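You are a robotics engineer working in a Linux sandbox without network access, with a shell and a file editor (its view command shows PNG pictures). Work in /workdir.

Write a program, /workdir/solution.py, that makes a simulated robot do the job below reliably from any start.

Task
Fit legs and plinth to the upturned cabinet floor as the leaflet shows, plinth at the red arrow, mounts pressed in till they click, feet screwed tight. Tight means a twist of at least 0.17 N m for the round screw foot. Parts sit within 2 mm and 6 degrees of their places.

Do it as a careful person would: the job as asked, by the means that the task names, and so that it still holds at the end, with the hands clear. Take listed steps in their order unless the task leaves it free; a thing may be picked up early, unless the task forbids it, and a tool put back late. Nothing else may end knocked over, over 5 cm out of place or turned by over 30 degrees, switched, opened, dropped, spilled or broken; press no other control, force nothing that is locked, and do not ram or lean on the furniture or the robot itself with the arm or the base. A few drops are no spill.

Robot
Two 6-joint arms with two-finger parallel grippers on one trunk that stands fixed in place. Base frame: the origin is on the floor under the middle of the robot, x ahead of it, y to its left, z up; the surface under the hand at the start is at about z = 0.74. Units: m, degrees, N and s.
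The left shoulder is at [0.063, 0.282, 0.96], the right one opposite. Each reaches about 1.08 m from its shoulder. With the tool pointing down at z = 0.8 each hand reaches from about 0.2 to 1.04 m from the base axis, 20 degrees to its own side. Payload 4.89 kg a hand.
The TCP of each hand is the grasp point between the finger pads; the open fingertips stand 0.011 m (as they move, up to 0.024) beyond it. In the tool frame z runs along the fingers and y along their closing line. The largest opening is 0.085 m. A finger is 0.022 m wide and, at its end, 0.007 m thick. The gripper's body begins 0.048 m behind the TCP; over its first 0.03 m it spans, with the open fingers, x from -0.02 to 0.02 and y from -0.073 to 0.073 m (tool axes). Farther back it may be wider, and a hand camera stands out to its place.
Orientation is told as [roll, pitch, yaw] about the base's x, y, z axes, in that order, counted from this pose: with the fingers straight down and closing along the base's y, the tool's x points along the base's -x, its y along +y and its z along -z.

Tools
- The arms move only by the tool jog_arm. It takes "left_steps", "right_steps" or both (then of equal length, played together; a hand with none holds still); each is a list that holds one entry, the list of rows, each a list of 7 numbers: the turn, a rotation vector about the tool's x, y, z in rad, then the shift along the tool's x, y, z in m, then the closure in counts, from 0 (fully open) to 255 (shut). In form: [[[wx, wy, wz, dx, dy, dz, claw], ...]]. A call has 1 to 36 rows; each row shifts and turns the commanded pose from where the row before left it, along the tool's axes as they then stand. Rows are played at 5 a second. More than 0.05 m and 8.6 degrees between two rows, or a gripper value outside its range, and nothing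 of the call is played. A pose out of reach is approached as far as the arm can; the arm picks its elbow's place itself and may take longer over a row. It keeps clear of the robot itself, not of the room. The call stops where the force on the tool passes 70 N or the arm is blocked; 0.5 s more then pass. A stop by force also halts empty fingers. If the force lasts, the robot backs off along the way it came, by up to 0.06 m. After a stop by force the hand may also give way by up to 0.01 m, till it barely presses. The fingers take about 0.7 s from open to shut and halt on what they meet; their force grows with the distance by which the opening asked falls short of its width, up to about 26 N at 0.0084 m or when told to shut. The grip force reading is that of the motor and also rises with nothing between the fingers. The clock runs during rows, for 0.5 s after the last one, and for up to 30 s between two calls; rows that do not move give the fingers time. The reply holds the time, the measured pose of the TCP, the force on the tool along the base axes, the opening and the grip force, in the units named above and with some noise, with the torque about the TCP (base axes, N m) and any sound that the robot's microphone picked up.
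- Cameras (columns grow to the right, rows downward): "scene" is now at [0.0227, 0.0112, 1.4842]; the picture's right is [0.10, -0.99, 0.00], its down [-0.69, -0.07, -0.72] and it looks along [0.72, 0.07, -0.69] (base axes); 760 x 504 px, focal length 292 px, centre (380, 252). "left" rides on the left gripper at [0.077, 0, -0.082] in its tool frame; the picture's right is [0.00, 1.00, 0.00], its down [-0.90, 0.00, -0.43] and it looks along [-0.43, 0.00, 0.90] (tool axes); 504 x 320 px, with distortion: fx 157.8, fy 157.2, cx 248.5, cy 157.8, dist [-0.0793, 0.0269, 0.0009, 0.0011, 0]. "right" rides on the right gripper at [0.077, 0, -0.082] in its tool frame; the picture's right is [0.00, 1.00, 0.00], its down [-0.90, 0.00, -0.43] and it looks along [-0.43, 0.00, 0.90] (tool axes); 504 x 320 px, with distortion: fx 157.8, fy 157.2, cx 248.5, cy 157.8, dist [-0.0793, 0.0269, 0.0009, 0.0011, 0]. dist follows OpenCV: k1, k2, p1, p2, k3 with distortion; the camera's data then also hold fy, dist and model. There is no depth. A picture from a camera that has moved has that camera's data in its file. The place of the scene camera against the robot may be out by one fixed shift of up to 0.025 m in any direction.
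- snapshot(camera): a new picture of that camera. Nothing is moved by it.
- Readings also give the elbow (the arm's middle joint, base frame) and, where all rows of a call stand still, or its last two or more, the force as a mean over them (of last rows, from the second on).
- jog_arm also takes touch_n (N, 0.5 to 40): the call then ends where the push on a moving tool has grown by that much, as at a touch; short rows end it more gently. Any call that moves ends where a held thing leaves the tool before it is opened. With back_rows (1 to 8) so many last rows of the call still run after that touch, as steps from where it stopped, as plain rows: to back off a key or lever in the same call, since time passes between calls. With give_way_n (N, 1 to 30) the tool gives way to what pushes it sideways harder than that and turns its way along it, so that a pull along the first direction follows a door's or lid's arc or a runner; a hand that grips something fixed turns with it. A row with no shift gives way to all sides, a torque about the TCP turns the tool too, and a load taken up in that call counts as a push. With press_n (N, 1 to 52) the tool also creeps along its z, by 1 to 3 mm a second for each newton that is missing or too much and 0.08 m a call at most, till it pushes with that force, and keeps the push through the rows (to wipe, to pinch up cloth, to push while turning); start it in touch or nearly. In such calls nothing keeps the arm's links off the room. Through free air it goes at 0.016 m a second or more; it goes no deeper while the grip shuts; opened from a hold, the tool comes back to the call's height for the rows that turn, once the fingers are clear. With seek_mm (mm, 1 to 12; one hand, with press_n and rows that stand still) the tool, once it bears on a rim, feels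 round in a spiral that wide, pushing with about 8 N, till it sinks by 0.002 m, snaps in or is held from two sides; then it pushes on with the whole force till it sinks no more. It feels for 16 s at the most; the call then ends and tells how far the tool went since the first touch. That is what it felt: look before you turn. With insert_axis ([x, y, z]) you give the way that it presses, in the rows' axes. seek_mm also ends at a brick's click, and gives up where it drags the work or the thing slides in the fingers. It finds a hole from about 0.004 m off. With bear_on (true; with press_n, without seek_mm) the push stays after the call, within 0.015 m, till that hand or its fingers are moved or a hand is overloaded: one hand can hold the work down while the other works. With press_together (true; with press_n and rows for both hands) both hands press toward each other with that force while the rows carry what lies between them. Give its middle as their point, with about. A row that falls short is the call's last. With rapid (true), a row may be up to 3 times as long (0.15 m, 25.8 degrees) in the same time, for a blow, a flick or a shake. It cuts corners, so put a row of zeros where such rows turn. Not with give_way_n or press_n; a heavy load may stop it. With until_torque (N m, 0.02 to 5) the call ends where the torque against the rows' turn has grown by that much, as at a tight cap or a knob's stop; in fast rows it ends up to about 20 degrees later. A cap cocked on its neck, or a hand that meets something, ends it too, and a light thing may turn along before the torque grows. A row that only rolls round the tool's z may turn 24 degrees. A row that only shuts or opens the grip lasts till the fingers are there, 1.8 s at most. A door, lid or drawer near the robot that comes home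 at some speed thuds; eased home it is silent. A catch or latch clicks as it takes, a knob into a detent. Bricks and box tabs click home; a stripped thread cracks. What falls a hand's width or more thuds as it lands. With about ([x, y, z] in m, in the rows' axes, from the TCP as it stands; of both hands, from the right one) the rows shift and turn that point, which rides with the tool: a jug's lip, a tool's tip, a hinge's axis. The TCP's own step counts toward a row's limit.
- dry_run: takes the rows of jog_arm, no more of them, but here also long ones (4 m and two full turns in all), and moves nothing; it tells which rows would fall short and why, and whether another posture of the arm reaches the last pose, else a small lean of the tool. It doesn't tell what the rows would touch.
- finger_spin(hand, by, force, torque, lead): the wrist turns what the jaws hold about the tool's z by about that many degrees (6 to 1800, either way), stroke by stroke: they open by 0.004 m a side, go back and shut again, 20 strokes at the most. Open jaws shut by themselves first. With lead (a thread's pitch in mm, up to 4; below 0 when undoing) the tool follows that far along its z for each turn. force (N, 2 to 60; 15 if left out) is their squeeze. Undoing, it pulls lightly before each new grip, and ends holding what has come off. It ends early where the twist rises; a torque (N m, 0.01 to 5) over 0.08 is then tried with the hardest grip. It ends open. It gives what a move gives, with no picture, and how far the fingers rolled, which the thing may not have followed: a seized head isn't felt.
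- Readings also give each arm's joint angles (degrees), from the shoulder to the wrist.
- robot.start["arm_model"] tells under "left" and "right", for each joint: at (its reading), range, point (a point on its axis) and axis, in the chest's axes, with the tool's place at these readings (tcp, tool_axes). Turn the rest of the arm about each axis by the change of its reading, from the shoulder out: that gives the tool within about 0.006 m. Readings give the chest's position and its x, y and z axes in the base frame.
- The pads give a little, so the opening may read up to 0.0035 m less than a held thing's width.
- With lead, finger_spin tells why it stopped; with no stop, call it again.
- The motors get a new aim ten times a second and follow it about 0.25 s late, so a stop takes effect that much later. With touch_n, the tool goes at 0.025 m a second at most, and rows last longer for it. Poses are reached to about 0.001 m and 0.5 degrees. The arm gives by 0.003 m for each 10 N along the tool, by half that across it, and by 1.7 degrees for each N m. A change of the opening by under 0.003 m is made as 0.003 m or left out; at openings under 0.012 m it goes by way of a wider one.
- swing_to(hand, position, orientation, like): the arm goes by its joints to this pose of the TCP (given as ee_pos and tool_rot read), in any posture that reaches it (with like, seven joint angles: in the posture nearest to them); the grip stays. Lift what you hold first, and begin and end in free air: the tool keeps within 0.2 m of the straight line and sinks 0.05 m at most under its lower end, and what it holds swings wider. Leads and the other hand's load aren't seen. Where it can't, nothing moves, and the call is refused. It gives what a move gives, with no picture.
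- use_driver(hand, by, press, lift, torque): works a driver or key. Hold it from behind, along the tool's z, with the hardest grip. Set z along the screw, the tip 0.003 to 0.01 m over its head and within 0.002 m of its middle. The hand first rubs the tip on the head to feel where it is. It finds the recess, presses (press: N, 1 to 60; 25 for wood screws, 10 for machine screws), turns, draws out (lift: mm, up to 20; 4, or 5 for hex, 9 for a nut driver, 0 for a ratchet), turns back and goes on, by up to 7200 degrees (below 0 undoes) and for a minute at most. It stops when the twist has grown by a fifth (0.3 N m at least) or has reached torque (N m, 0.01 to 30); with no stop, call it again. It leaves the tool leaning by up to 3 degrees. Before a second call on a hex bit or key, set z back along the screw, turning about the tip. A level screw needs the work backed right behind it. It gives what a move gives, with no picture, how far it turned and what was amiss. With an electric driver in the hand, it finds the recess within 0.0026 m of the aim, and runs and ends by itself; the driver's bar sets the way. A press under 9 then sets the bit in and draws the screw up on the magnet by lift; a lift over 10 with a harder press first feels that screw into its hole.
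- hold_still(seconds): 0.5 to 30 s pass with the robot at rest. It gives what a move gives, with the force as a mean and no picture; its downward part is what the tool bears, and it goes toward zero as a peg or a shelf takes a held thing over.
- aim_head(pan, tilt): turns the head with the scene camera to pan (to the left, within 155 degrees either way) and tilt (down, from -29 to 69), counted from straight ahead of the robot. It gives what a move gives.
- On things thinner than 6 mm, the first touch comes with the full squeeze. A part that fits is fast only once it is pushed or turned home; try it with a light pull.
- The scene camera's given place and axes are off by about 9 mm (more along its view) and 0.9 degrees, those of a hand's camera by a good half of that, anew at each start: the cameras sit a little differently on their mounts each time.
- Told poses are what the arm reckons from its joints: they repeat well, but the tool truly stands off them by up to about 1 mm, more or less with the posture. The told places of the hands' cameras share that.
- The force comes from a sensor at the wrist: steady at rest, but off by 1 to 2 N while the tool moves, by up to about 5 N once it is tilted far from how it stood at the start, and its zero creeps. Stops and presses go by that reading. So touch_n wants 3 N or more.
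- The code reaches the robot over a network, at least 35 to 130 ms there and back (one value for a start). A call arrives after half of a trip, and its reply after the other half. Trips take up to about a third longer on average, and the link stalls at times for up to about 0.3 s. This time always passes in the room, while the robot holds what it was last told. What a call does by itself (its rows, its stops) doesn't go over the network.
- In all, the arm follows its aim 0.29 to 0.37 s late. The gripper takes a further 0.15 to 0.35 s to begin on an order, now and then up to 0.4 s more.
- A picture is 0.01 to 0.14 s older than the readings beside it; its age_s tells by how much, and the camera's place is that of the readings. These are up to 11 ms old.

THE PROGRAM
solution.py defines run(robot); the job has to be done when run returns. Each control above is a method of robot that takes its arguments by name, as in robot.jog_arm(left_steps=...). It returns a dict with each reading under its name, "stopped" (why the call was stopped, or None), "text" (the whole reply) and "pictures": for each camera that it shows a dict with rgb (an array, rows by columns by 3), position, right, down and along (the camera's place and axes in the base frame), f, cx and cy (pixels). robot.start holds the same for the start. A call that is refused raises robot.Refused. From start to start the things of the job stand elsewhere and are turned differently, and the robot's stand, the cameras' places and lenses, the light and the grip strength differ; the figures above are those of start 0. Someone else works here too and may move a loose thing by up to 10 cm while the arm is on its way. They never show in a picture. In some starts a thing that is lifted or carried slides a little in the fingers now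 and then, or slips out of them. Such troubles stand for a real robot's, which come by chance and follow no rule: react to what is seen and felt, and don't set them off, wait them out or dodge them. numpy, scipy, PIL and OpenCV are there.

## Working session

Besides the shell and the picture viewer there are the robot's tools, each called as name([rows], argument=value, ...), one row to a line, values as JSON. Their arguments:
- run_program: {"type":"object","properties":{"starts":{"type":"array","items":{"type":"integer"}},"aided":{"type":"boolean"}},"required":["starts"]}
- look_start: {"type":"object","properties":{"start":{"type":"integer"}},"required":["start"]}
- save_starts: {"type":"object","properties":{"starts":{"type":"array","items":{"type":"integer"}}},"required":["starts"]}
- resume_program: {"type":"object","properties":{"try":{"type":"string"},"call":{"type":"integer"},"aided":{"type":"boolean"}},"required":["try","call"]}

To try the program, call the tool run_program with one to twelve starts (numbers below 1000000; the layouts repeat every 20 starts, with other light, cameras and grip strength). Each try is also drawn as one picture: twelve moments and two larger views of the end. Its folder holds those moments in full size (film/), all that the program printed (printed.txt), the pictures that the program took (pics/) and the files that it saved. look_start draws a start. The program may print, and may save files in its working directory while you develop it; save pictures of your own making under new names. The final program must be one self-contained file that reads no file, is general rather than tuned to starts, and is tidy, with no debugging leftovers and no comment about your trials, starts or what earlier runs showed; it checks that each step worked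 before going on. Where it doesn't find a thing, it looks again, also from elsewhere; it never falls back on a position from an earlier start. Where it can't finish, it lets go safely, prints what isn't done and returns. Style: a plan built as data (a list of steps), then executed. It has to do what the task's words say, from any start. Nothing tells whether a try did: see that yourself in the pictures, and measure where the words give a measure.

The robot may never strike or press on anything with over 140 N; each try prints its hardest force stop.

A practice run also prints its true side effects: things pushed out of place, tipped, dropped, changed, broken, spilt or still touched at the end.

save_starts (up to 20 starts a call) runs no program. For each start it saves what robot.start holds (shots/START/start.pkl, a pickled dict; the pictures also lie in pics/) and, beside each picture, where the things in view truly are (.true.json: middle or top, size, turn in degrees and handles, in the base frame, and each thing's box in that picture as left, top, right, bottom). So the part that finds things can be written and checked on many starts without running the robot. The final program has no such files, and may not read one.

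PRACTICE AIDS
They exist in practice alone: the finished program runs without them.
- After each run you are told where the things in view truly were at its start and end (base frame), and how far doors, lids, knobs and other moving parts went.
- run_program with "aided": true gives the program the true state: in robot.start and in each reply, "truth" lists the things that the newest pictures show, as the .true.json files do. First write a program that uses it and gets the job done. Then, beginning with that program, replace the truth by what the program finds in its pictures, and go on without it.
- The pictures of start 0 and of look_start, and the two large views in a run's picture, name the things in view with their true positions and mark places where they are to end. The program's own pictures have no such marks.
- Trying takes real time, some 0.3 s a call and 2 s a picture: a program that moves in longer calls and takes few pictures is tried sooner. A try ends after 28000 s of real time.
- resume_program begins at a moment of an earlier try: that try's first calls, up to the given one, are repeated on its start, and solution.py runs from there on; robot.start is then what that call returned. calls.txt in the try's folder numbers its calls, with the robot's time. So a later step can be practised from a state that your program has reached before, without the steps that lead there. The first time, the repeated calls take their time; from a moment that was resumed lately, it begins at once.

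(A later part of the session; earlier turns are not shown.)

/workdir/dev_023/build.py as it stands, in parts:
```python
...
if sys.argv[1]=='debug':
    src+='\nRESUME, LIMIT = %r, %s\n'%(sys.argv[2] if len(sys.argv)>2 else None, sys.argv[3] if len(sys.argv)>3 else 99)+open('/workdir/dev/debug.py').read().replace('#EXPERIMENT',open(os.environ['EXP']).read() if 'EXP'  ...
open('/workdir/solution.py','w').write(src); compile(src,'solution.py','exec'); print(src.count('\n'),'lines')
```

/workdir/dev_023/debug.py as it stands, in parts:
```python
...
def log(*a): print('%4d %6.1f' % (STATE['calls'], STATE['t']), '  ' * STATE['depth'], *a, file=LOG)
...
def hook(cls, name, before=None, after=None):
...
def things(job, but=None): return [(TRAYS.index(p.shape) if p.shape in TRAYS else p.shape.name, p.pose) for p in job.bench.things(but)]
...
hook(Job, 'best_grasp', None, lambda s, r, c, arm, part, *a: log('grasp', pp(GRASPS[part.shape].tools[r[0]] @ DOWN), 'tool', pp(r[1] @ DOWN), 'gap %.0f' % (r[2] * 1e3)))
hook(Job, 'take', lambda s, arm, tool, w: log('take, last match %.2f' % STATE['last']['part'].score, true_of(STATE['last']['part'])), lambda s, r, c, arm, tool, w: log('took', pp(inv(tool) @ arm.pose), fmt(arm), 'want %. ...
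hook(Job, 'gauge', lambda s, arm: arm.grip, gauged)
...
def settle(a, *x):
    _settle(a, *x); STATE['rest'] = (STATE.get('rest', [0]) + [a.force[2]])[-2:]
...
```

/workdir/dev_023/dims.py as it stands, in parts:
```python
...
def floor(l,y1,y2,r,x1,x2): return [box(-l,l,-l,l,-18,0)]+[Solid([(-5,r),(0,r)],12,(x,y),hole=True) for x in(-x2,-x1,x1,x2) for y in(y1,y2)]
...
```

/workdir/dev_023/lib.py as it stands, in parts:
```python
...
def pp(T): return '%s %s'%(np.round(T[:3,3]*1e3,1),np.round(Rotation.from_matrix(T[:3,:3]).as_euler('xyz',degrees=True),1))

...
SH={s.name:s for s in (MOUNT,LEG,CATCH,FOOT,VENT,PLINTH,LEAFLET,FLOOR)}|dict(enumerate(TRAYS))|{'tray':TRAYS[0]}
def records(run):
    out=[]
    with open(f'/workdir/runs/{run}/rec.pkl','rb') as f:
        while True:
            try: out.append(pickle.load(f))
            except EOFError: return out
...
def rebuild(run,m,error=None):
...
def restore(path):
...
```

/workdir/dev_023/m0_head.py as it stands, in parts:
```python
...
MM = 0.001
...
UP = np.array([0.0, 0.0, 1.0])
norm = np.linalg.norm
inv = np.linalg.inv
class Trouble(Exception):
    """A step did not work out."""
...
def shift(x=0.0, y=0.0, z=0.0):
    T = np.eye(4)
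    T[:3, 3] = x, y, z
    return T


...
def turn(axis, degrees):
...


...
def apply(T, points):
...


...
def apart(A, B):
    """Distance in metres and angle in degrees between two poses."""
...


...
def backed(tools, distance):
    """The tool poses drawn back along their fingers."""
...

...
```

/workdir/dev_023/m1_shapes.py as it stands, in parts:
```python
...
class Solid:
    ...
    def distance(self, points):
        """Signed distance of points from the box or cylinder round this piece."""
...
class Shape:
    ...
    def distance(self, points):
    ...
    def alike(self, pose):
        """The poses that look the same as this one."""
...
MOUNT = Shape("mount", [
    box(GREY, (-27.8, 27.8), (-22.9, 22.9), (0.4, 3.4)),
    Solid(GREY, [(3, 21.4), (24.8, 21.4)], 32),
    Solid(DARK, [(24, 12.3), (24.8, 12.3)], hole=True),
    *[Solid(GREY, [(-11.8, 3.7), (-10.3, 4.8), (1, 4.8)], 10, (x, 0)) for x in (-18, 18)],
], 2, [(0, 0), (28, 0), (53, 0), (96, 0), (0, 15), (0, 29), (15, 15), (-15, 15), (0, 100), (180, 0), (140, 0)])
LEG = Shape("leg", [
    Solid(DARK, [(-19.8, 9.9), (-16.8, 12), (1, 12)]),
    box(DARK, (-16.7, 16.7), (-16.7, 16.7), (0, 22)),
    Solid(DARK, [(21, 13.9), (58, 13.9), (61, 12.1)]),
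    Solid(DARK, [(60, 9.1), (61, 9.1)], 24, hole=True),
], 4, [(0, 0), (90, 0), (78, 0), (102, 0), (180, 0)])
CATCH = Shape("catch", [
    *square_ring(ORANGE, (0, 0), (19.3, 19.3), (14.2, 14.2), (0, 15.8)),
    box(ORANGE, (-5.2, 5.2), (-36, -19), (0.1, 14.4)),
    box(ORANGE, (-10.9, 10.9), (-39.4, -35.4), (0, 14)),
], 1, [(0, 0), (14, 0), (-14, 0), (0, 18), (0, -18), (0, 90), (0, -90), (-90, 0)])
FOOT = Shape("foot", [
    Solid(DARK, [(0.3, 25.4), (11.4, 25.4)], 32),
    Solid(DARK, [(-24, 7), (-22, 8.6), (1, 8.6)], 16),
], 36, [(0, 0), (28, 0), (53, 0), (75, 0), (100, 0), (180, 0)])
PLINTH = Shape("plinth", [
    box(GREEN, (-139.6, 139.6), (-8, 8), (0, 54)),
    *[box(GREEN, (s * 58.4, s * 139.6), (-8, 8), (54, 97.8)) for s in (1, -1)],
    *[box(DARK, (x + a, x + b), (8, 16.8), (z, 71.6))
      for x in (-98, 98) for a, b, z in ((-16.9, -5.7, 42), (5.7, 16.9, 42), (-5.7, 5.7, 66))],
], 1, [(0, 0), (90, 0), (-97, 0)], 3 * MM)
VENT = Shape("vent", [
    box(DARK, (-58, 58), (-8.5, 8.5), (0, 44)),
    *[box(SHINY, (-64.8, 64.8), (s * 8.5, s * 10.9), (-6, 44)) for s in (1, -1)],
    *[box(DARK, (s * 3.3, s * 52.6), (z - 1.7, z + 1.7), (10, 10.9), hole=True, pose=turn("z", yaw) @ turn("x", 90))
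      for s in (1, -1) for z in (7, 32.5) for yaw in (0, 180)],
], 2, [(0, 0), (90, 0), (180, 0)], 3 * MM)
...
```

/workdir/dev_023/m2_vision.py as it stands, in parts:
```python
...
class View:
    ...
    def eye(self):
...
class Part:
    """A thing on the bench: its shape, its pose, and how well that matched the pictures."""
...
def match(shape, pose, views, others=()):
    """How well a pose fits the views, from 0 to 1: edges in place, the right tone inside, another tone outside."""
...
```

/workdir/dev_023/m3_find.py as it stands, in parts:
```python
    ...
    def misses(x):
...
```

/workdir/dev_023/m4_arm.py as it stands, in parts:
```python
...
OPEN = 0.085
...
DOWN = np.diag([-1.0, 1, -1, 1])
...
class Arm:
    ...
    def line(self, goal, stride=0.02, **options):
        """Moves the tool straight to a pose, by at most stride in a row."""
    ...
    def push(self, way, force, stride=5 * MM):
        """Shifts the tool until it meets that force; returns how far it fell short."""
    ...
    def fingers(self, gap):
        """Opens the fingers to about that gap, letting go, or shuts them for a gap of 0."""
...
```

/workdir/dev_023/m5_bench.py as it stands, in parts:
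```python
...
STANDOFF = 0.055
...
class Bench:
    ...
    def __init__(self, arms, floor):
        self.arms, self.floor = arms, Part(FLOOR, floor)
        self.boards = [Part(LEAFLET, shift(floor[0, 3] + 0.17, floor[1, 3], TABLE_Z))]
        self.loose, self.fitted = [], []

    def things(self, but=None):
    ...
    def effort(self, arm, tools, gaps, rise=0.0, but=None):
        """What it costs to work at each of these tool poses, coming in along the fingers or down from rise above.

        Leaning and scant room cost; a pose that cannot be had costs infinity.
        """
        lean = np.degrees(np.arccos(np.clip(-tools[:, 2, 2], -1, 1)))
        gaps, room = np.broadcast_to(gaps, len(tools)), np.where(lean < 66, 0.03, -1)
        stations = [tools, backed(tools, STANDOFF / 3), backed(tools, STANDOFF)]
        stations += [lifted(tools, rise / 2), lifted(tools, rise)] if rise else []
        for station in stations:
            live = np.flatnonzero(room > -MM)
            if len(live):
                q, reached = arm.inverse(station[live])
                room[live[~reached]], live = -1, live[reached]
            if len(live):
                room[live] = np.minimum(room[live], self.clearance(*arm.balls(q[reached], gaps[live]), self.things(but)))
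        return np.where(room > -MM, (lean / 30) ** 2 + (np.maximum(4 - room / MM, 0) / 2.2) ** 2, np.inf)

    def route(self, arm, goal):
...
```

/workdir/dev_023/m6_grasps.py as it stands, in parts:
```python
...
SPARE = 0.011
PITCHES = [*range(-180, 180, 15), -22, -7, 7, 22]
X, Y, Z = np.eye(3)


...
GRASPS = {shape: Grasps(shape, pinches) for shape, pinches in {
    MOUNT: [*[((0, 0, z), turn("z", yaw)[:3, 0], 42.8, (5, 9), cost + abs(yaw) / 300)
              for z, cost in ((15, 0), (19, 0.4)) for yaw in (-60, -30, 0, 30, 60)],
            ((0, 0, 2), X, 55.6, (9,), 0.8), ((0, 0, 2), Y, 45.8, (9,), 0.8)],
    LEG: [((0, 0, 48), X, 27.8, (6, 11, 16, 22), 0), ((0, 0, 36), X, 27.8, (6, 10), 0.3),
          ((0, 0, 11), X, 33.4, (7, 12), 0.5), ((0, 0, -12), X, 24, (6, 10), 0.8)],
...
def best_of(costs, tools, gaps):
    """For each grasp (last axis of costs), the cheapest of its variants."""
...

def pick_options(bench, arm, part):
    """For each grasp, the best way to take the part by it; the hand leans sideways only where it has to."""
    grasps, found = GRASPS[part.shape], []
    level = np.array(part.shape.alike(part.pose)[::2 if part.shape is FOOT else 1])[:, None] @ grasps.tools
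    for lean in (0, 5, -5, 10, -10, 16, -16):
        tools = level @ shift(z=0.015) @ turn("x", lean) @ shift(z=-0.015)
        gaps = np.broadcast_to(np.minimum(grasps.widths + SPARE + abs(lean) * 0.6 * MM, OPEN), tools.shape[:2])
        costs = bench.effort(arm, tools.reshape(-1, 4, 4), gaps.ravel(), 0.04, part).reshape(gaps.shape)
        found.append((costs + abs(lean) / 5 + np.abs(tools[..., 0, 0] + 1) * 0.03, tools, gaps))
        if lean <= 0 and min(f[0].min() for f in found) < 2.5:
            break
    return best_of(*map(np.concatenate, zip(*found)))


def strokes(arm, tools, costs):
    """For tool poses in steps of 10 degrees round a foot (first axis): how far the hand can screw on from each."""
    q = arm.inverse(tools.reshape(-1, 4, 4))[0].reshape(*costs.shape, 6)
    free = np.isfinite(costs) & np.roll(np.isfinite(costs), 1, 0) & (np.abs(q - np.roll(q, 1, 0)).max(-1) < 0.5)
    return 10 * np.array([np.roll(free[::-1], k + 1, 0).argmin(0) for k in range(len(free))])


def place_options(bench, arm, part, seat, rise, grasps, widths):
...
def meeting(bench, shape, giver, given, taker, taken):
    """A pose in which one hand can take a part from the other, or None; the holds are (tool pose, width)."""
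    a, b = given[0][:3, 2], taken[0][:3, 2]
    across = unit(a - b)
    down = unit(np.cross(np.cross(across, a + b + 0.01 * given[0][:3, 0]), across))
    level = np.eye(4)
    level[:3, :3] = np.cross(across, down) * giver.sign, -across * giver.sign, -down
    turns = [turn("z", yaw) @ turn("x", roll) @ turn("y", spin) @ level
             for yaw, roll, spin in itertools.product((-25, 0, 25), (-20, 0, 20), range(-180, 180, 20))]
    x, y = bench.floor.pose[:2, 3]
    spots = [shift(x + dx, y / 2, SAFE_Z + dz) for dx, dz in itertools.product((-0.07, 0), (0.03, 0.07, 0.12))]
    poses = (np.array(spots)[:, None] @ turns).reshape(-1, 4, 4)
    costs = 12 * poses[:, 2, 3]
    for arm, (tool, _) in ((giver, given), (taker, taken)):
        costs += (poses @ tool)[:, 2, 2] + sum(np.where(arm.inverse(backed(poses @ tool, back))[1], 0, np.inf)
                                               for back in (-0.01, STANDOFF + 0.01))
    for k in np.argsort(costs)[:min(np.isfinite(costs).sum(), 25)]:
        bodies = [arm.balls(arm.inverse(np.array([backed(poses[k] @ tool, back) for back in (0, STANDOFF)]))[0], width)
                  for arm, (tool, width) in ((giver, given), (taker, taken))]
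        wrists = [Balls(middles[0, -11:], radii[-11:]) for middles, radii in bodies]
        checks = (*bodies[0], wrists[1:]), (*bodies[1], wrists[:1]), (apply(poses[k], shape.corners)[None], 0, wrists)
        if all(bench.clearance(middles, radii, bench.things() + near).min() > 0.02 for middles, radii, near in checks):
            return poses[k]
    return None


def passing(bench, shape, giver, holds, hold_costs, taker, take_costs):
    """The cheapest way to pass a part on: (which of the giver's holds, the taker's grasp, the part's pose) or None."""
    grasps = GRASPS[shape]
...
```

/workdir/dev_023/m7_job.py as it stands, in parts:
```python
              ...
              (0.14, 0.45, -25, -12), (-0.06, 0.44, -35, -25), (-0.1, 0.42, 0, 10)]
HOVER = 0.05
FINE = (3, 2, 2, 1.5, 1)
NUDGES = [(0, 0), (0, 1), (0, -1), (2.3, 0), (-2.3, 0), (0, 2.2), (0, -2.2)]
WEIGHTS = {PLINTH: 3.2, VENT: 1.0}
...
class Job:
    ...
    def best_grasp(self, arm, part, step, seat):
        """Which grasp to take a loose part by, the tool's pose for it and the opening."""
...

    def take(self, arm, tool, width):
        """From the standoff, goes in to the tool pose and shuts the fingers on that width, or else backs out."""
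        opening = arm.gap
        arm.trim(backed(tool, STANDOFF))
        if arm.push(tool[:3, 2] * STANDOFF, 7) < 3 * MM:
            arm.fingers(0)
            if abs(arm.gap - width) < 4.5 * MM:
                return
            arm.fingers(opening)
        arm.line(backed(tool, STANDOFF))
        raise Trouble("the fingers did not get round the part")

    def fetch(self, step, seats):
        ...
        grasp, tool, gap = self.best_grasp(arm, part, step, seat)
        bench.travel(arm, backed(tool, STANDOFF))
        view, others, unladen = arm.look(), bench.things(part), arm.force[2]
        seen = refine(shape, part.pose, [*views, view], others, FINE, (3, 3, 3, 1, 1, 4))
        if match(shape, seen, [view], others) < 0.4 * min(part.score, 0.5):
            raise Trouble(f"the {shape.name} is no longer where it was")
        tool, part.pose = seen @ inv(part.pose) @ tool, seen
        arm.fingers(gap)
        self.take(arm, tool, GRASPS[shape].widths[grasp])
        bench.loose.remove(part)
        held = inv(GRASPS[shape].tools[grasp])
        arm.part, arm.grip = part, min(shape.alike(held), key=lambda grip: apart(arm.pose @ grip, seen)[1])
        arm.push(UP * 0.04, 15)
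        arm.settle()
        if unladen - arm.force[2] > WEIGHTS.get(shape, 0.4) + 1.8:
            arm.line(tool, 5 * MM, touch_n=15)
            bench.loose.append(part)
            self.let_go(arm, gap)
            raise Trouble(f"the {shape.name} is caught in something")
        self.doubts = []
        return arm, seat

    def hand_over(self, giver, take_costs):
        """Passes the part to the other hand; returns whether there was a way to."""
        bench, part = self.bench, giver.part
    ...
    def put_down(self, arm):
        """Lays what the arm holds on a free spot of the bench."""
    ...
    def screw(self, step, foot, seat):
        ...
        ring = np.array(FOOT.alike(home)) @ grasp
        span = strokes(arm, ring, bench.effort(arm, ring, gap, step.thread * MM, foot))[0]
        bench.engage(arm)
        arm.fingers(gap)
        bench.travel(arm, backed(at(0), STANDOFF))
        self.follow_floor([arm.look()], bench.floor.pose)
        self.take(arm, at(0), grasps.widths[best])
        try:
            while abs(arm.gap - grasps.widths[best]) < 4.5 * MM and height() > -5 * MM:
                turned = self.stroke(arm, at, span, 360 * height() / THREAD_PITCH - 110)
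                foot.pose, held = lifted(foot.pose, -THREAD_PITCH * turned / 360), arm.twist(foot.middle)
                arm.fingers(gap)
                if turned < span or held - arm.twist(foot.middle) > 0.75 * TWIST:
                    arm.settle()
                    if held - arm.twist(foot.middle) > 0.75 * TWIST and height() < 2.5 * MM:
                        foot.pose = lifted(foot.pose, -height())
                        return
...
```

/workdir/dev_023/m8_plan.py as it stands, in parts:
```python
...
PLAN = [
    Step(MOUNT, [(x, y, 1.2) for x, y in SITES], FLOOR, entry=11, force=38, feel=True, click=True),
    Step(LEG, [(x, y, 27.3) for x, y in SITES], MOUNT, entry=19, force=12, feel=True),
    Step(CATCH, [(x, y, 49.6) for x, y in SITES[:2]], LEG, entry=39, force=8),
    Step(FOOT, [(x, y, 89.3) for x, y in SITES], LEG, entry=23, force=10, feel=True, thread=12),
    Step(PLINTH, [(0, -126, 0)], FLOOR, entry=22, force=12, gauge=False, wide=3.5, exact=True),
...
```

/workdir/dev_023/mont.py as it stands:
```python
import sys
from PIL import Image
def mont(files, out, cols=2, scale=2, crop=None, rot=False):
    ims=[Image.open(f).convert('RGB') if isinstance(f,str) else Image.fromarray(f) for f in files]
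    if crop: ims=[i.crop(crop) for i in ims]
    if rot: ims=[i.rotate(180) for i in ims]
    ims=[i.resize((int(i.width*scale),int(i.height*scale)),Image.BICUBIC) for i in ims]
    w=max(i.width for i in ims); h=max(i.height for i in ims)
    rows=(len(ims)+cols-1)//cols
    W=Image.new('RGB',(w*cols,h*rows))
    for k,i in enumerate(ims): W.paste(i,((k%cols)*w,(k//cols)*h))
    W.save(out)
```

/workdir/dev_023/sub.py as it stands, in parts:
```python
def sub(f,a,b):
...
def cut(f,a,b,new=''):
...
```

```bash
cd /workdir; cat dev/sub.py; cat > /tmp/e.py <<'E'
from sub import *
sub('m5_bench.py','''        self.loose, self.fitted = [], []
''','''        self.loose, self.fitted, self.misses = [], [], []
''')
sub('m5_bench.py','''        return np.where(room > -MM, (lean / 30) ** 2 + (np.maximum(4 - room / MM, 0) / 2.2) ** 2, np.inf)
''','''        scant = (np.maximum(4 - room / MM, 0) / 2.2) ** 2 + 0.015 * np.maximum(9 - room / MM, 0)
        return np.where(room > -MM, (lean / 30) ** 2 + scant, np.inf)

    def sidestep(self, part):
        """The shift that brings a loose part out from under what is fitted, so that it can be lifted; mostly none."""
        def room(shifts, obstacles):
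            points = (apply(part.pose, part.shape.points)[:, None] + shifts).reshape(-1, 3)
            return min([2 * MM] + [p.distance(points).min() for p in obstacles])

        def way(step):
            return np.vstack([np.linspace(step / 3, step, 3), np.linspace(step, step + UP * 0.04, 7)])

        none = np.zeros(3)
        if room(way(none), self.fitted) > room(none, self.fitted) - 2 * MM:
            return none
        steps = [turn("z", yaw)[:3, :3] @ (length, 0, rise) for length in (0.015, 0.03) for rise in (0.003, 0.012)
                 for yaw in range(0, 360, 30)]
        return max([none, *steps], key=lambda s: room(way(s), self.fitted) + 0.3 * room(way(s), self.things(part)) - 0.02 * norm(s))
''')
cut('m6_grasps.py','def pick_options','def strokes','''def pick_options(bench, arm, part):
    """For each grasp, the best way to take the part by it.

    The hand leans sideways or grips less deep only where it has to, and it shuns the poses that it has missed with.
    """
    grasps, found = GRASPS[part.shape], []
    level = np.array(part.shape.alike(part.pose)[::2 if part.shape is FOOT else 1])[:, None] @ grasps.tools
    for leans, back in MAKESHIFTS:
        for lean in leans:
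            tools = level @ shift(z=0.015) @ turn("x", lean) @ shift(z=-0.015 - back * MM)
            gaps = np.broadcast_to(np.minimum(grasps.widths + SPARE + min(abs(lean), 20) * 0.6 * MM, OPEN), tools.shape[:2])
            costs = bench.effort(arm, tools.reshape(-1, 4, 4), gaps.ravel(), 0.04, part).reshape(gaps.shape)
            for miss in bench.misses:
                costs += 1.5 * (norm((tools - miss)[..., :3, 3], axis=-1) < 0.02) * (tools[..., 1] @ miss[:, 1]) ** 8
            found.append((costs + abs(lean) / 5 + 0.6 * back + np.abs(tools[..., 0, 0] + 1) * 0.03, tools, gaps))
        if min(f[0].min() for f in found) < 2.5:
            break
    return best_of(*map(np.concatenate, zip(*found)))


''')
sub('m6_grasps.py','''X, Y, Z = np.eye(3)
''','''MAKESHIFTS = [((0,), 0), ((5, -5), 0), ((10, -10), 0), ((16, -16), 0), ((0, 23, -23), 4), ((32, -32), 3), ((42, -42), 3)]
X, Y, Z = np.eye(3)
''')
sub('m6_grasps.py','''    return None



def lookouts''','''    return None


def lookouts''')
sub('m7_job.py','''    def take(self, arm, tool, width):
        """From the standoff, goes in to the tool pose and shuts the fingers on that width, or else backs out."""''','''    def take(self, arm, tool, width, leeway=LEEWAY):
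        """From the standoff, goes in to the tool pose and shuts the fingers on that width, or else backs out."""''')
sub('m7_job.py','''            if abs(arm.gap - width) < 4.5 * MM:
                return
            arm.fingers(opening)
        arm.line(backed(tool, STANDOFF))
''','''            if -LEEWAY < arm.gap - width < leeway:
                return
            arm.fingers(opening)
        self.bench.misses.append(tool)
        arm.line(backed(tool, STANDOFF))
''')
sub('m7_job.py','''        self.take(arm, tool, GRASPS[shape].widths[grasp])
        bench.loose.remove(part)
        held = inv(GRASPS[shape].tools[grasp])
        arm.part, arm.grip = part, min(shape.alike(held), key=lambda grip: apart(arm.pose @ grip, seen)[1])
        arm.push(UP * 0.04, 15)
        arm.settle()
''','''        held, width = inv(GRASPS[shape].tools[grasp]), GRASPS[shape].widths[grasp]
        self.take(arm, tool, width, 0.015 if self.setbacks > 2 else LEEWAY)
        bench.loose.remove(part)
        arm.part, arm.grip = part, min(shape.alike(held), key=lambda grip: apart(arm.pose @ grip, seen)[1])
        if (aside := bench.sidestep(part)).any():
            arm.push(aside, 8)
        arm.push(UP * 0.04, 15)
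        arm.settle()
''')
sub('m7_job.py','''            raise Trouble(f"the {shape.name} is caught in something")
        self.doubts = []
''','''            raise Trouble(f"the {shape.name} is caught in something")
        self.doubts = []
        if arm.gap > width + LEEWAY:
            self.put_down(arm)
            raise Trouble(f"the {shape.name} sat askew in the fingers")
''')
sub('m7_job.py','''abs(arm.gap - grasps.widths[best]) < 4.5 * MM''','''abs(arm.gap - grasps.widths[best]) < LEEWAY''')
sub('m7_job.py','''HOVER = 0.05
''','''HOVER = 0.05
LEEWAY = 4.5 * MM
''')
sub('debug.py','''hook(Job, 'take', lambda s, arm, tool, w: log(''','''hook(Bench, 'sidestep', None, lambda s, r, c, part: r.any() and log('SIDESTEP', r * 1e3))
hook(Job, 'take', lambda s, arm, tool, w, *x: log(''')
sub('debug.py','''lambda s, r, c, arm, tool, w: log('took''','''lambda s, r, c, arm, tool, w, *x: log('took''')
E
dev/py /tmp/e.py
cat > /tmp/a.py <<'E'
from lib import *
J=restore('023_start147/state_1479'); b=J.bench
part=[p for p in b.loose if p.shape is PLINTH][0]
t=time.time(); print(b.sidestep(part)*1e3, time.time()-t)
J=restore('023_start159/state_1341'); b=J.bench
part=min([p for p in b.loose if p.shape is LEG],key=lambda p:norm(p.middle-(.9,.19,.76)))
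t=time.time();r=J.best_grasp(J.arms[0],part,PLAN[1],PLAN[1].seats[0]); print(pp(GRASPS[LEG].tools[r[0]]@DOWN),pp(r[1]@DOWN),r[2],time.time()-t, b.sidestep(part))
J=restore('023_start148/state_1434'); b=J.bench
part=[p for p in b.loose if p.shape is FOOT][0]
for k in range(4):
    r=J.best_grasp(J.arms[0],part,PLAN[3],PLAN[3].seats[2]); print(pp(GRASPS[FOOT].tools[r[0]]@DOWN),pp(r[1]@DOWN),r[2]); b.misses.append(r[1])
# sidestep over all recorded loose parts
import glob
n=0
for f in sorted(glob.glob('/workdir/runs/023_*/state_*.pkl')+glob.glob('/workdir/runs/019_*/state_*.pkl')):
    J=restore(f[14:-4]); b=J.bench
    for p in b.loose:
        if b.floor.distance(p.middle)<.15:
            n+=1; s=b.sidestep(p)
            if s.any(): print(f[14:],p.shape.name,pp(inv(b.floor.pose)@p.pose),s*1e3)
print(n)
E
dev/py /tmp/a.py
```

```text
def sub(f,a,b):
    s=open('/workdir/dev/'+f).read(); assert s.count(a)==1,(f,a,s.count(a)); open('/workdir/dev/'+f,'w').write(s.replace(a,b))
def cut(f,a,b,new=''):
    s=open('/workdir/dev/'+f).read(); i=s.index(a); j=s.index(b,i); open('/workdir/dev/'+f,'w').write(s[:i]+new+s[j:])
[ -7.5 -13.   12. ] 4.8059186935424805
[ 0.  16.4 11. ] [-90. -90.   0.] [892.1 189.4 783.1] [ 0.4 -0.2 -0.1] 0.05639999999999999 0.609468936920166 [0. 0. 0.]
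[ 0.   0.  14.9] [  0.   0. -90.] [752.1 446.9 780. ] [ -0.6   0.9 -30.1] 0.061799999999999994
[ 0.   0.  14.9] [  0.   0. -90.] [752.1 446.9 780. ] [ 0.8  0.8 49.9] 0.061799999999999994
[ 0.   0.  14.9] [  0.   0. -90.] [752.1 446.9 780. ] [ -1.    0.3 -70.1] 0.061799999999999994
[ 0.   0.  14.9] [  0.   0. -90.] [752.1 446.9 780. ] [0.1 1.1 9.9] 0.061799999999999994
023_start147/state_1479.pkl plinth [260.5  25.3  10.5] [-65.1   5.7   8.7] [ -7.5 -13.   12. ]
1169<sys>:0: UserWarning: Gimbal lock detected. Setting third angle to zero since it is not possible to uniquely determine all angles.
```

```bash
cd /workdir; cat dev/m2_vision.py
```

```text
# ------------------------------------------------------------------ vision

LEVELS = (0, 9 * MM, 20 * MM)  # the table, a tray, the floor
SURE = 0.43  # the merit of a fit that can be trusted


def ramp(x, low, high):
    return np.clip((x - low) / (high - low), 0, 1)


def fingertip(gap):
    """How far the fingertips stand beyond the TCP at this opening."""
    return np.sqrt(0.0575 ** 2 - (gap / 2 - 0.0055) ** 2) - 0.033


class View:
    """One picture, its corrected camera, and the colour and edge maps drawn from it.

    hands lists the hands in it as (told tool pose, opening); frame takes told places to the ones worked with.
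    Views that are given one and the same error share a camera whose place is mended as shapes are fitted to them.
    """

    def __init__(self, picture, offset=np.zeros(6), white=np.ones(3), hands=(), frame=np.eye(4), error=None):
        self.picture, self.white, self.hands, self.frame, self.error = picture, white, hands, frame, error
        self.told = np.eye(4)
        self.told[:3] = np.column_stack([picture[k] for k in ("right", "down", "along", "position")])
        self.focal = np.array([picture["f"], picture.get("fy", picture["f"])])
        self.centre = np.array([picture["cx"], picture["cy"]])
        self.dist = np.array(picture.get("dist", np.zeros(5)), float)
        self.size = np.array(picture["rgb"].shape[1::-1])
        self.correct(offset)

    def correct(self, offset):
        self.pose = self.frame @ self.told @ shift(*offset[:3]) @ twist(offset[3:])

    @property
    def eye(self):
        return self.pose[:3, 3] if self.error is None else apply(self.pose, self.error)

    def project(self, points):
        c = (points - self.eye) @ self.pose[:3, :3]
        depth = np.maximum(c[..., 2], 0.005)
        x, y = np.clip(c[..., 0] / depth, -4, 4), np.clip(c[..., 1] / depth, -4, 4)
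        k1, k2, p1, p2, k3 = self.dist
        r = x * x + y * y
        bulge = np.maximum(1 + r * (k1 + r * (k2 + r * k3)), 0.6)
        bent = np.stack([x * bulge + 2 * p1 * x * y + p2 * (r + 2 * x * x),
                         y * bulge + 2 * p2 * x * y + p1 * (r + 2 * y * y)], -1)
        return bent * self.focal + self.centre

    def slopes(self, points):
        """Pixels of the points, and the pixels that each moves by per metre along the base axes."""
        pixels = self.project(points[..., None, :] + np.vstack([np.zeros(3), np.eye(3) * 1e-5]))
        return pixels[..., 0, :], (pixels[..., 1:, :] - pixels[..., :1, :]) / 1e-5

    def on_level(self, pixels, z):
        rays = cv2.undistortPoints(((pixels - self.centre) / self.focal)[:, None], np.eye(3), self.dist)[:, 0]
        rays = np.column_stack([rays, np.ones(len(rays))]) @ self.pose[:3, :3].T
        return self.eye + rays * (z - self.eye[2]) / rays[:, 2:]

    def index(self, pixels):
        """Flat indices into the maps; pixels outside the picture fall on its blanked border."""
        u = np.clip(pixels + 0.5, 0, self.size - 1).astype(np.int32)
        return u[..., 1] * self.size[0] + u[..., 0]

    def covered(self, *clouds):
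        """Which pixels lie within the outline of one of the clouds of points."""
        mask = np.zeros(self.size[::-1], np.uint8)
        for cloud in clouds:
            cv2.fillConvexPoly(mask, cv2.convexHull(self.project(cloud).round().astype(np.int32)), 1)
        return cv2.dilate(mask, np.ones((3, 3), np.uint8)).ravel() > 0

    def free(self):
        """1 where the picture shows the room, 0 on its border and on the hands."""
        mask = np.zeros(self.size[::-1], np.uint8)
        mask[2:-2, 2:-2] = 1
        for tool, gap in self.hands:
            half, tip = gap / 2, fingertip(gap)
            blocks = [((-0.0115, 0.0115), (half, half + 0.008), (tip - 0.04, tip)),
                      ((-0.0125, 0.0125), (half, half + 0.013), (tip - 0.04, tip - 0.018)),
                      ((-0.02, 0.02), (half + 0.003, half + 0.034), (-0.06, tip - 0.036)),
                      ((-0.02, 0.02), (0, 0.075), (-0.075, -0.055))]
            for block, side in itertools.product(blocks, (1, -1)):
                corners = np.array(list(itertools.product(*block))) * (1, side, 1)
                pixels = np.clip(self.project(apply(self.frame @ tool, corners)), -3000, 3000).round().astype(np.int32)
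                cv2.fillConvexPoly(mask, cv2.convexHull(pixels), 0)
            mask = cv2.erode(mask, np.ones((3, 3), np.uint8))
        return mask.ravel()

    def colours(self):
        """Brightness and two colour differences, after white balance."""
        r, g, b = cv2.split(self.picture["rgb"] / self.white.astype(np.float32))
        return np.dstack([(r + g + b) / 3, 1.2 * (r - g), 1.2 * (b - g)])

    def tones(self):
        """For each tone, how well each pixel fits it (0 to 255)."""
        rgb = cv2.GaussianBlur(self.picture["rgb"] / self.white.astype(np.float32), (0, 0), 0.7).reshape(-1, 3)
        red, blue = np.log((rgb[:, ::2] + 18) / (rgb[:, 1:2] + 18)).T
        greenness, warmth, light = -(red + blue) / 2, red - blue, rgb.mean(1)
        bench = (greenness > 0.07) & (red < -0.06) & (self.free > 0)
        level, tint = (np.median(light[bench]), np.median(greenness[bench])) if bench.sum() > 1500 else (120, 0.15)
        light = light / np.clip(level, 80, 200)
        green = ramp(greenness, 0.35 * tint, 0.7 * tint) * ramp(-red, 0, 0.05)
        warm = ramp(warmth, 0.12, 0.3)
        plain = (1 - green) * (1 - warm)
        glaring = ramp(red + 0.45 * blue, 0, 0.05) * ramp(red, 0.1, 0.15) * ramp(light, 0.8, 1)
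        orange = np.maximum(ramp(red + 0.25 * np.minimum(light, 1), 0.5, 0.65), 0.7 * glaring)
        dark = (1 - ramp(light, 0.42, 0.7)) * np.maximum(plain, 1 - ramp(light, 0.12, 0.25))
        maps = [dark, plain * ramp(light, 0.15, 0.45) * (1 - ramp(light, 1.45, 1.7)), orange, green,
                plain * ramp(light, 0.9, 1.15), warm * (1 - orange), 0.7 + 0 * light]
        return (np.array(maps) * 255).astype(np.uint8) * self.free

    def grain(self):
        """Edge strength (up to 1) with twice the edge normal's angle, as a complex number for each pixel."""
        smooth = cv2.GaussianBlur(self.colours, (0, 0), 0.8)
        dx, dy = cv2.Sobel(smooth, -1, 1, 0) / 8, cv2.Sobel(smooth, -1, 0, 1) / 8
        tensor = np.dstack([(dx * dx - dy * dy).sum(2), 2 * (dx * dy).sum(2)])
        tensor /= norm(tensor, axis=2, keepdims=True) + 16
        return cv2.GaussianBlur(tensor, (0, 0), 0.8).view(np.complex64).ravel() * self.free


class Part:
    """A thing on the bench: its shape, its pose, and how well that matched the pictures."""

    def __init__(self, shape, pose, score=0.0):
        self.shape, self.pose, self.score = shape, pose, score
        self.tries = collections.Counter()

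    @property
    def middle(self):
        return apply(self.pose, self.shape.middle)

    @property
    def merit(self):
        """The score, allowing for the vent's shine."""
        return self.score * (1.8 if self.shape is VENT else 1)

    @property
    def bounds(self):
        corners = apply(self.pose, self.shape.corners)
        return corners.min(0), corners.max(0)

    def distance(self, points):
        return self.shape.distance((points - self.pose[:3, 3]) @ self.pose[:3, :3])


def visible(shape, pose, view, others):
    """The shape's aspect in a view, less what the fingers and the other parts hide."""
    edges, outline, skin = shape.aspect(apply(inv(pose), view.eye))
    points = apply(pose, np.vstack([shape.points[edges], shape.skin[skin]]))
    keep = view.free[view.index(view.project(points))] > 0
    middle = apply(pose, shape.middle)
    sight = unit(view.eye - middle)
    for other in others:
        offset = other.middle - middle
        if norm(offset - sight * max(offset @ sight, 0)) < shape.radius + other.shape.radius:
            back = inv(other.pose)
            keep &= ~other.shape.blocking(apply(back, points), apply(back, view.eye))[0]
    return edges[keep[:len(edges)]], outline[keep[:len(edges)]], skin[keep[len(edges):]]


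def edge_normals(shape, edges, rotation, slopes):
    """Picture normals of the edge samples, pointing outward on the outline."""
    along = ((shape.tangents[edges] @ rotation)[..., None] * slopes).sum(-2)
    normals = unit(along[..., ::-1] * (-1, 1))
    outward = (((shape.n1 + shape.n2)[edges] @ rotation)[..., None] * slopes).sum(-2)
    return normals * np.where((normals * outward).sum(-1, keepdims=True) < 0, -1, 1)


def find_edges(view, pixels, normals, tones, reach):
    """The best edge within reach pixels along each normal: its offset and how much to trust it.

    Where a tone is given (not SHINY), the edge should have that tone on its inner side.
    """
    steps = np.arange(-reach - 1.5, reach + 1.6, 0.5)
    lines = pixels[:, None] + normals[:, None] * steps[:, None]
    profile = sum(cv2.remap(view.colours, (lines + k * normals[:, None, ::-1] * (-1, 1)).astype(np.float32), None,
                            cv2.INTER_CUBIC if reach <= 2 else cv2.INTER_LINEAR) for k in (-1, 0, 1)) / 3
    rise = norm(profile[:, 4:] - profile[:, :-4], axis=2)
    before, peak, after = rise[:, :-2], rise[:, 1:-1], rise[:, 2:]
    index = view.index(lines)
    member = view.tones[tones[:, None], index] / 255
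    fitting = np.where((tones == SHINY)[:, None], 1, 0.3 + 0.7 * member[:, :-6] * (1 - 0.6 * member[:, 6:]))
    worth = ((peak >= before) & (peak > after)) * peak / (peak + 12) * fitting * view.free[index[:, 6:]]
    best = np.arange(len(pixels)), (worth * np.exp(-(steps[3:-3] / reach) ** 2)).argmax(1)
    fine = 0.25 * (before - after)[best] / np.minimum((before - 2 * peak + after)[best], -1e-6)
    return steps[3:-3][best[1]] + np.clip(fine, -0.5, 0.5), worth[best] * peak[best] / (peak[best] + 15)


def refine(shape, pose, views, others=(), reaches=(4, 3, 2, 2), slack=(9, 9, 9, 20, 20, 20)):
    """Pulls a pose onto the edges in the views; slack (mm, degrees) is how far it may be off along and about the axes."""
    spread = np.r_[np.array(slack[:3]) * MM, np.radians(slack[3:]), np.full(3, 1.5 * MM)]
    first, error = Part(shape, pose), next((v.error for v in views if v.error is not None), np.zeros(3))
    for count, reach in enumerate(reaches):
        if count % 2 == 0:
            aspects = [visible(shape, pose, view, others) for view in views]
        middle, rows = apply(pose, shape.middle), []
        for view, (edges, outline, _) in zip(views, aspects):
            if len(edges) > 8:
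                points = apply(pose, shape.points[edges])
                pixels, slopes = view.slopes(points)
                normals = edge_normals(shape, edges, pose[:3, :3].T, slopes)
                push = (slopes * normals[:, None]).sum(2)
                found = find_edges(view, pixels, normals, np.where(outline, shape.edge_tones[edges], SHINY), reach)
                rows.append(np.column_stack([push, np.cross(points - middle, push),
                                             -push @ view.pose[:3, :3] * (view.error is not None), *found]))
        if not rows:
            break
        rows = np.vstack(rows)
        J, offsets, trust = rows[:, :9] * spread, rows[:, 9], rows[:, 10]
        drift, step = np.r_[middle - first.middle, rotvec_of(pose @ inv(first.pose)), error] / spread, np.zeros(9)
        for _ in range(4):
            weights = trust / (1 + ((offsets - J @ step) / (0.35 * reach)) ** 2) / max(reach - 1, 1)
            step = np.linalg.solve((J.T * weights) @ J + np.eye(9), J.T @ (weights * offsets) - drift)
        step *= spread
        pose = shift(*(middle + step[:3])) @ twist(step[3:6]) @ shift(*-middle) @ pose
        error += step[6:]
    return pose


def match(shape, pose, views, others=()):
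    """How well a pose fits the views, from 0 to 1: edges in place, the right tone inside, another tone outside."""
    sums, counts = np.zeros(4), np.full(4, 5.0)
    for view in views:
        edges, outline, skin = visible(shape, pose, view, others)
        if len(edges) > 8:
            pixels, slopes = view.slopes(apply(pose, shape.points[edges]))
            normals = edge_normals(shape, edges, pose[:3, :3].T, slopes)
            offsets, trust = find_edges(view, pixels, normals, np.full(len(edges), SHINY), 2)
            aligned = (view.grain[view.index(pixels)] * (normals @ (1, -1j)) ** 2).real
            hits = np.exp(-(offsets / 0.9) ** 2) * ramp(trust, 0.03, 0.3) * ramp(aligned, -0.1, 0.15)
            tones, spots = shape.skin_tones[skin], view.index(view.project(apply(pose, shape.skin[skin])))
            beside = view.index(pixels + 2.5 * normals)[outline]
            outside = view.tones[shape.edge_tones[edges][outline], beside] / 255
            outside *= 1 - view.tones[WHITE, beside] / 255 * (shape.tone == GREY)
            brackets = view.tones[DARK:GREY + 1, spots[tones == DARK]].max(0) / 255
            terms = hits, view.tones[tones, spots] / 255, 1 - outside, brackets - 0.4
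            sums += [t.sum() for t in terms]
            counts += [len(t) for t in terms]
    edge, inside, outside, brackets = sums / counts
    return edge * (0.2 + 0.8 * inside) * (0.85 + 0.8 * brackets if shape is PLINTH else 0.6 + 0.4 * outside)


def promise(shape, poses, moves, view):
    """A quick measure of how well each pose, shifted by each move, fits a view."""
    def lookup(maps, points, nudge=0.0, layer=0):
        index = view.index(view.project(points @ R + origins[:, None]) + nudge) + layer * len(view.free)
        return maps.take(index.astype(np.int32)[..., None] + offsets, mode="clip")

    R, origins = poses[:, :3, :3].transpose(0, 2, 1), poses[:, :3, 3]
    eyes = (R @ (view.eye - origins)[..., None])[..., 0]
    edges, outline, skin = map(np.array, zip(*map(shape.rough_aspect, eyes)))
    slopes = view.slopes((shape.middle @ R + origins).mean(0))[1]
    offsets = np.round(moves @ slopes).astype(np.int32) @ np.array([1, view.size[0]], np.int32)
    phases = (edge_normals(shape, edges, R, slopes) @ (1, -1j)).astype(np.complex64) ** 2
    inside = lookup(view.tones, shape.skin[skin], 0, shape.skin_tones[skin]).mean(1, np.float32)
    outside = lookup(view.tones, shape.points[outline], 3 * edge_normals(shape, outline, R, slopes), shape.tone).mean(1, np.float32)
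    return (phases[:, None] @ lookup(view.grain, shape.points[edges]))[:, 0].real / edges.shape[1] + (0.5 * inside - 0.2 * outside) / 255


def scan(shape, poses, moves, views, count, spacing):
    """The few of the poses that fit the views best, each shifted by the best of the moves, spacing degrees apart."""
    scores = np.vstack([sum(promise(shape, batch, moves, view) for view in views)
                        for batch in np.array_split(poses, len(poses) // 300 + 1)])
    found = []
    for k in np.argsort(-scores.max(1))[:10 * count]:
        pose = shift(*moves[scores[k].argmax()]) @ poses[k]
        if len(found) < count and all(apart(pose, twin)[1] > spacing for p in found for twin in shape.alike(p)):
            found.append(pose)
    return found


def headroom(points, others):
    """How far points stay clear of the table, the floor and the trays."""
    gaps = [p.shape.solids[0].distance(apply(inv(p.pose), points)) for p in others if p.shape in (FLOOR, *TRAYS)]
    return np.min([points[..., 2] - TABLE_Z, *gaps], 0)


def guesses(shape, spot, views, others, spread=12 * MM, count=4):
    """The best few of many rough poses near a spot: each way of resting, at every heading, on each level there."""
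    turns = [turn("z", yaw) @ rest for rest in shape.rests
             for yaw in np.arange(0, 360 / shape.symmetry if abs(rest[2, 2]) > 0.99 else 360, 15)]
    poses = [placed(T, np.r_[(spot - apply(T, shape.middle))[:2], TABLE_Z - apply(T, shape.corners)[:, 2].min()]) for T in turns]
    levels = [z for z in LEVELS if headroom(plan_grid(spot, 0.02, 0.02, TABLE_Z + z + 4 * MM, 0.013), others).max() > 0]
    steps = np.linspace(-spread, spread, 7)
    return scan(shape, np.array(poses), np.array(list(itertools.product(steps, steps, levels or LEVELS))), views, count, 20)


def tumbles(part, views):
    """The best few of many rough poses near a part: turned any way at all, or for a long one, tipped and rolled."""
    shape, rng = part.shape, np.random.default_rng(0)
    if shape in LONG:
        askew = Rotation.from_euler("xyz", rng.uniform(-1, 1, (2500, 3)) * (40, *[3 / shape.radius] * 2) * rng.random((2500, 3)), True)
    else:
        askew = Rotation.random(2000, rng)
    poses = np.tile(part.pose, (len(askew), 1, 1))
    poses[:, :3, :3] = part.pose[:3, :3] @ askew.as_matrix()
    poses[:, :3, 3] = part.middle - poses[:, :3, :3] @ shape.middle
    steps = np.linspace(-18, 18, 7) * MM
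    return scan(shape, poses, np.array(list(itertools.product(steps, steps, 1.3 * steps + 8 * MM))), views, 12, 4 if shape in LONG else 20)


def slips(shape, grip, views):
    """The best few of the rough poses that a part may have slid and tipped to between the pads."""
    poses = [turn("y", pitch) @ twin for twin in twins(shape, grip) for pitch in range(-44, 45, 4)]
    moves = np.array(list(itertools.product(range(-18, 19, 2), [0], range(-10, 31, 2)))) * MM
    return scan(shape, np.array(poses), moves, views, 3, 7)


def twins(shape, pose):
    """This pose and the ones that are easily mistaken for it."""
    flips = {s: shift(z=z * MM) @ turn("x", 180) for s, z in ((VENT, 38), (LEG, 41), (FOOT, 11.7))} | {PLINTH: turn("z", 180)}
    return [pose, pose @ flips[shape]] if shape in flips else [pose]


def credit(shape, pose, others):
    """Less than 1 for a pose that would lie sunk in what bears it, or that is only a picture on the leaflet."""
    if any(p.shape is LEAFLET and BEHIND_LEAFLET.distance(apply(inv(p.pose) @ pose, shape.middle)) < 0 for p in others):
        return 0.5
    return 1 - 0.5 * ramp(-headroom(apply(pose, shape.skin), others).min(), 3 * MM, 7 * MM) if others else 1


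def best_views(views, point, count):
    """The nearest views that show the surroundings of a point."""
    around = point + np.vstack([np.eye(3), -np.eye(3)]) * 0.02
    showing = [v for v in views if v.free[v.index(v.project(around))].sum() >= 5]
    return sorted(showing, key=lambda v: norm(v.eye - point))[:count]


def best_fit(shape, poses, views, others=(), slack=(9, 9, 9, 20, 20, 20)):
    """The part that comes of refining the most promising of several rough poses."""
    def score(pose):
        return match(shape, pose, views, others) * credit(shape, pose, others)

    best = max((refine(shape, pose, views, others, (4, 3, 2, 2), slack) for pose in poses), key=score)
    best = refine(shape, best, views, others, (2, 2, 1.5, 1), slack)
    return Part(shape, best, score(best))


def second_thought(part, views, others):
    """A part that fits poorly may lie askew on something."""
    for _ in range(3):
        better = part if part.merit > SURE + 0.03 else best_fit(part.shape, tumbles(part, views), views, others)
        if better.score < 1.15 * part.score:
            break
        part = better
    return part


def levelled(foot, views, others):
    """A foot is taken to be level if that fits nearly as well, as its tilt hardly shows from above."""
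    disc = FOOT.solids[0].frame[:3, 3]
    level = best_fit(FOOT, twins(FOOT, shift(*(apply(foot.pose, disc) - disc))), views, others, (9, 9, 9, 0.3, 0.3, 1))
    return level if level.score > 0.72 * foot.score else foot


def plan_grid(centre, half_x, half_y, z, pitch):
    x, y = np.meshgrid(np.arange(-half_x, half_x, pitch), np.arange(-half_y, half_y, pitch), indexing="ij")
    return np.dstack([x + centre[0], y + centre[1], np.full_like(x, z)])


def peaks(scores, width, least):
    """Indices of the local maxima above least, best first."""
    found = np.argwhere((scores == ndimage.maximum_filter(scores, width)) & (scores > least))
    return sorted(map(tuple, found), key=lambda k: -scores[k])


def unexplained(view, tone, known):
    """How well each pixel fits a tone, and whether it shows anything but the known things; known begins with the floor."""
    floor, *parts = [apply(p.pose, p.shape.points) for p in known if p.shape not in TRAYS]
    top = view.covered(floor[floor[:, 2] > FLOOR_Z - MM])
    telling = (view.free > 0) & ~view.covered(*parts) & (top | ~view.covered(floor))
    fit, light, top = view.tones[tone] / 255, view.colours[..., 0].ravel(), top & telling
    if tone == GREY and top.any():
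        fit[top] *= ramp(light[top] / (np.median(light[top]) + 1), 0.9, 0.75)
    return fit, telling


def blobs(views, tone, centre, reach, known):
    """Spots within reach (x, y) of centre where the views agree on a small lump of this tone that is not yet known."""
    grids = np.array([plan_grid(centre, *reach, TABLE_Z + h * MM, 5 * MM) for h in (17, 30, 43, 65)])
    votes, voters = np.zeros((2, *grids.shape[:3]), np.float32)
    for view in views:
        index = view.index(view.project(grids))
        fit, telling = unexplained(view, tone, known)
        weight = telling[index] * ramp(norm(grids - view.eye, axis=-1), 0.6, 0.35)
        votes += weight * fit[index]
        voters += weight
    share = (votes / (voters + 0.3)) ** 2
    lumps = (ndimage.gaussian_filter(share, (0, 2, 2)) - ndimage.gaussian_filter(share, (0, 7, 7))).max(0)
    return [grids[1][k] for k in peaks(lumps, 7, 0.05)]


def outline_guesses(shape, views, centre, reach, count=3):
    """Rough poses of a long shape: where the rim of its top matches the edges that the views agree on."""
    found = []
    for rest, level in itertools.product(shape.rests, LEVELS):
        points, tangents = apply(rest, shape.points), shape.tangents @ rest[:3, :3].T
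        rim = (points[:, 2] > points[:, 2].max() - 14 * MM) & (np.maximum(shape.n1 @ rest[2, :3], shape.n2 @ rest[2, :3]) > 0.9)
        low, high = points[:, 2].min(), points[rim, 2].mean()
        grid = plan_grid(centre, *reach, TABLE_Z + level + high - low, 4 * MM)
        votes, voters = np.zeros(grid.shape[:2], np.complex64), 0.5
        for view in views:
            pixels = view.project(grid)
            index = view.index(pixels)
            across, along = (np.gradient(pixels, axis=k) @ (1, 1j) for k in (0, 1))
            grain = view.grain[index]
            normal = np.exp(-0.5j * np.angle(grain))
            weight = view.free[index] * ramp(norm(grid - view.eye, axis=-1), 0.6, 0.35)
            votes += weight * np.abs(grain) * np.exp(2j * np.angle((normal * across).real + 1j * (normal * along).real))
            voters += weight
        spectrum = np.fft.fft2((votes / voters).astype(np.complex64))
        for yaw in range(0, 360 if shape.symmetry == 1 or abs(rest[2, 2]) < 0.5 else 180, 4):
            spin = np.exp(1j * np.radians(yaw))
            cells = points[rim, :2] @ (1, 1j) * spin / (4 * MM)
            stencil = np.zeros(grid.shape[:2], np.complex64)
            np.add.at(stencil, (cells.real.round().astype(int), cells.imag.round().astype(int)),
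                      -(tangents[rim, :2] @ (1, 1j) * spin) ** 2 / rim.sum())
            scores = np.fft.ifft2(spectrum * np.fft.fft2(stencil).conj()).real
            k = np.unravel_index(scores.argmax(), scores.shape)
            found.append((scores[k], placed(turn("z", yaw) @ rest, grid[k] - UP * high)))
    poses = []
    for _, pose in sorted(found, key=lambda f: -f[0]):
        if len(poses) < count and all(apart(pose, p)[0] > 0.02 or apart(pose, p)[1] > 15 for p in poses):
            poses.append(pose)
    return poses
```

```bash
cd /workdir; cat > /tmp/a.py <<'E'
from lib import *
import glob
for d in sorted(glob.glob('/workdir/runs/023_*')+glob.glob('/workdir/runs/019_*')):
    run=d[14:]
    R=[r for r in records(run) if r['kind']=='true']
    if not R: continue
    r=R[-1]; V=[rebuild(run,m) for m in r['views']]
    K=[Part(SH[n],p) for n,p in r['things']]+[Part(PLINTH,r['seen'])]
    print(run,' '.join('%s%.2f'%(p.shape.name[0],match(p.shape,p.pose,V,[q for q in K if q is not p])) for p in K if p.shape in (MOUNT,LEG,CATCH,FOOT,VENT,PLINTH)))
E
dev/py /tmp/a.py
```

```text
019_start130 m0.47 m0.36 m0.53 m0.54 l0.38 l0.25 l0.19 l0.32 c0.45 c0.51 f0.36 f0.35 f0.32 f0.33 v0.34 p0.72
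019_start131 m0.48 m0.57 m0.38 m0.51 l0.20 l0.25 l0.43 l0.47 c0.54 c0.42 f0.48 f0.48 f0.48 f0.36 v0.31 p0.74
019_start133 m0.46 m0.62 m0.47 m0.60 l0.34 l0.58 l0.35 l0.56 c0.61 c0.68 f0.47 f0.46 f0.48 f0.53 v0.25 p0.93
019_start134 m0.49 m0.45 m0.62 m0.64 l0.58 l0.56 l0.24 l0.29 c0.64 c0.60 f0.42 f0.54 f0.36 f0.56 v0.30 p0.84
019_start135 m0.49 m0.61 m0.50 m0.58 l0.33 l0.54 l0.26 l0.51 c0.54 c0.64 f0.51 f0.47 f0.39 f0.39 v0.47 p0.83
019_start136 m0.60 m0.59 m0.53 m0.49 l0.30 l0.58 l0.28 l0.49 c0.61 c0.51 f0.45 f0.51 f0.45 f0.38 v0.40 p0.83
019_start138 m0.57 m0.58 m0.45 m0.51 l0.33 l0.50 l0.49 l0.33 c0.41 c0.55 f0.49 f0.48 f0.48 f0.43 v0.39 p0.82
023_start142 m0.62 m0.44 m0.48 m0.59 l0.27 l0.28 l0.48 l0.54 c0.50 c0.64 f0.41 f0.49 f0.44 f0.54 v0.44 p0.85
023_start146 m0.58 m0.50 m0.46 m0.60 l0.53 l0.37 l0.53 l0.31 c0.48 c0.49 f0.45 f0.47 f0.47 f0.53 v0.45 p0.85
023_start147 m0.53 m0.47 m0.68 m0.55 l0.31 l0.46 l0.04 l0.53 c0.62 c0.49 f0.04 f0.53 f0.48 f0.47 v0.46 p0.93
023_start149 m0.47 m0.59 m0.44 m0.61 l0.36 l0.36 l0.54 l0.57 c0.63 c0.69 f0.44 f0.44 f0.45 f0.45 v0.40 p0.87
023_start152 m0.40 m0.41 m0.50 m0.49 l0.18 l0.26 l0.46 l0.50 c0.33 c0.47 f0.44 f0.29 f0.43 f0.41 v0.31 p0.67
023_start157 m0.41 m0.60 m0.59 m0.52 l0.51 l0.29 l0.58 l0.29 c0.61 c0.49 f0.47 f0.43 f0.49 f0.41 v0.25 p0.81
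```

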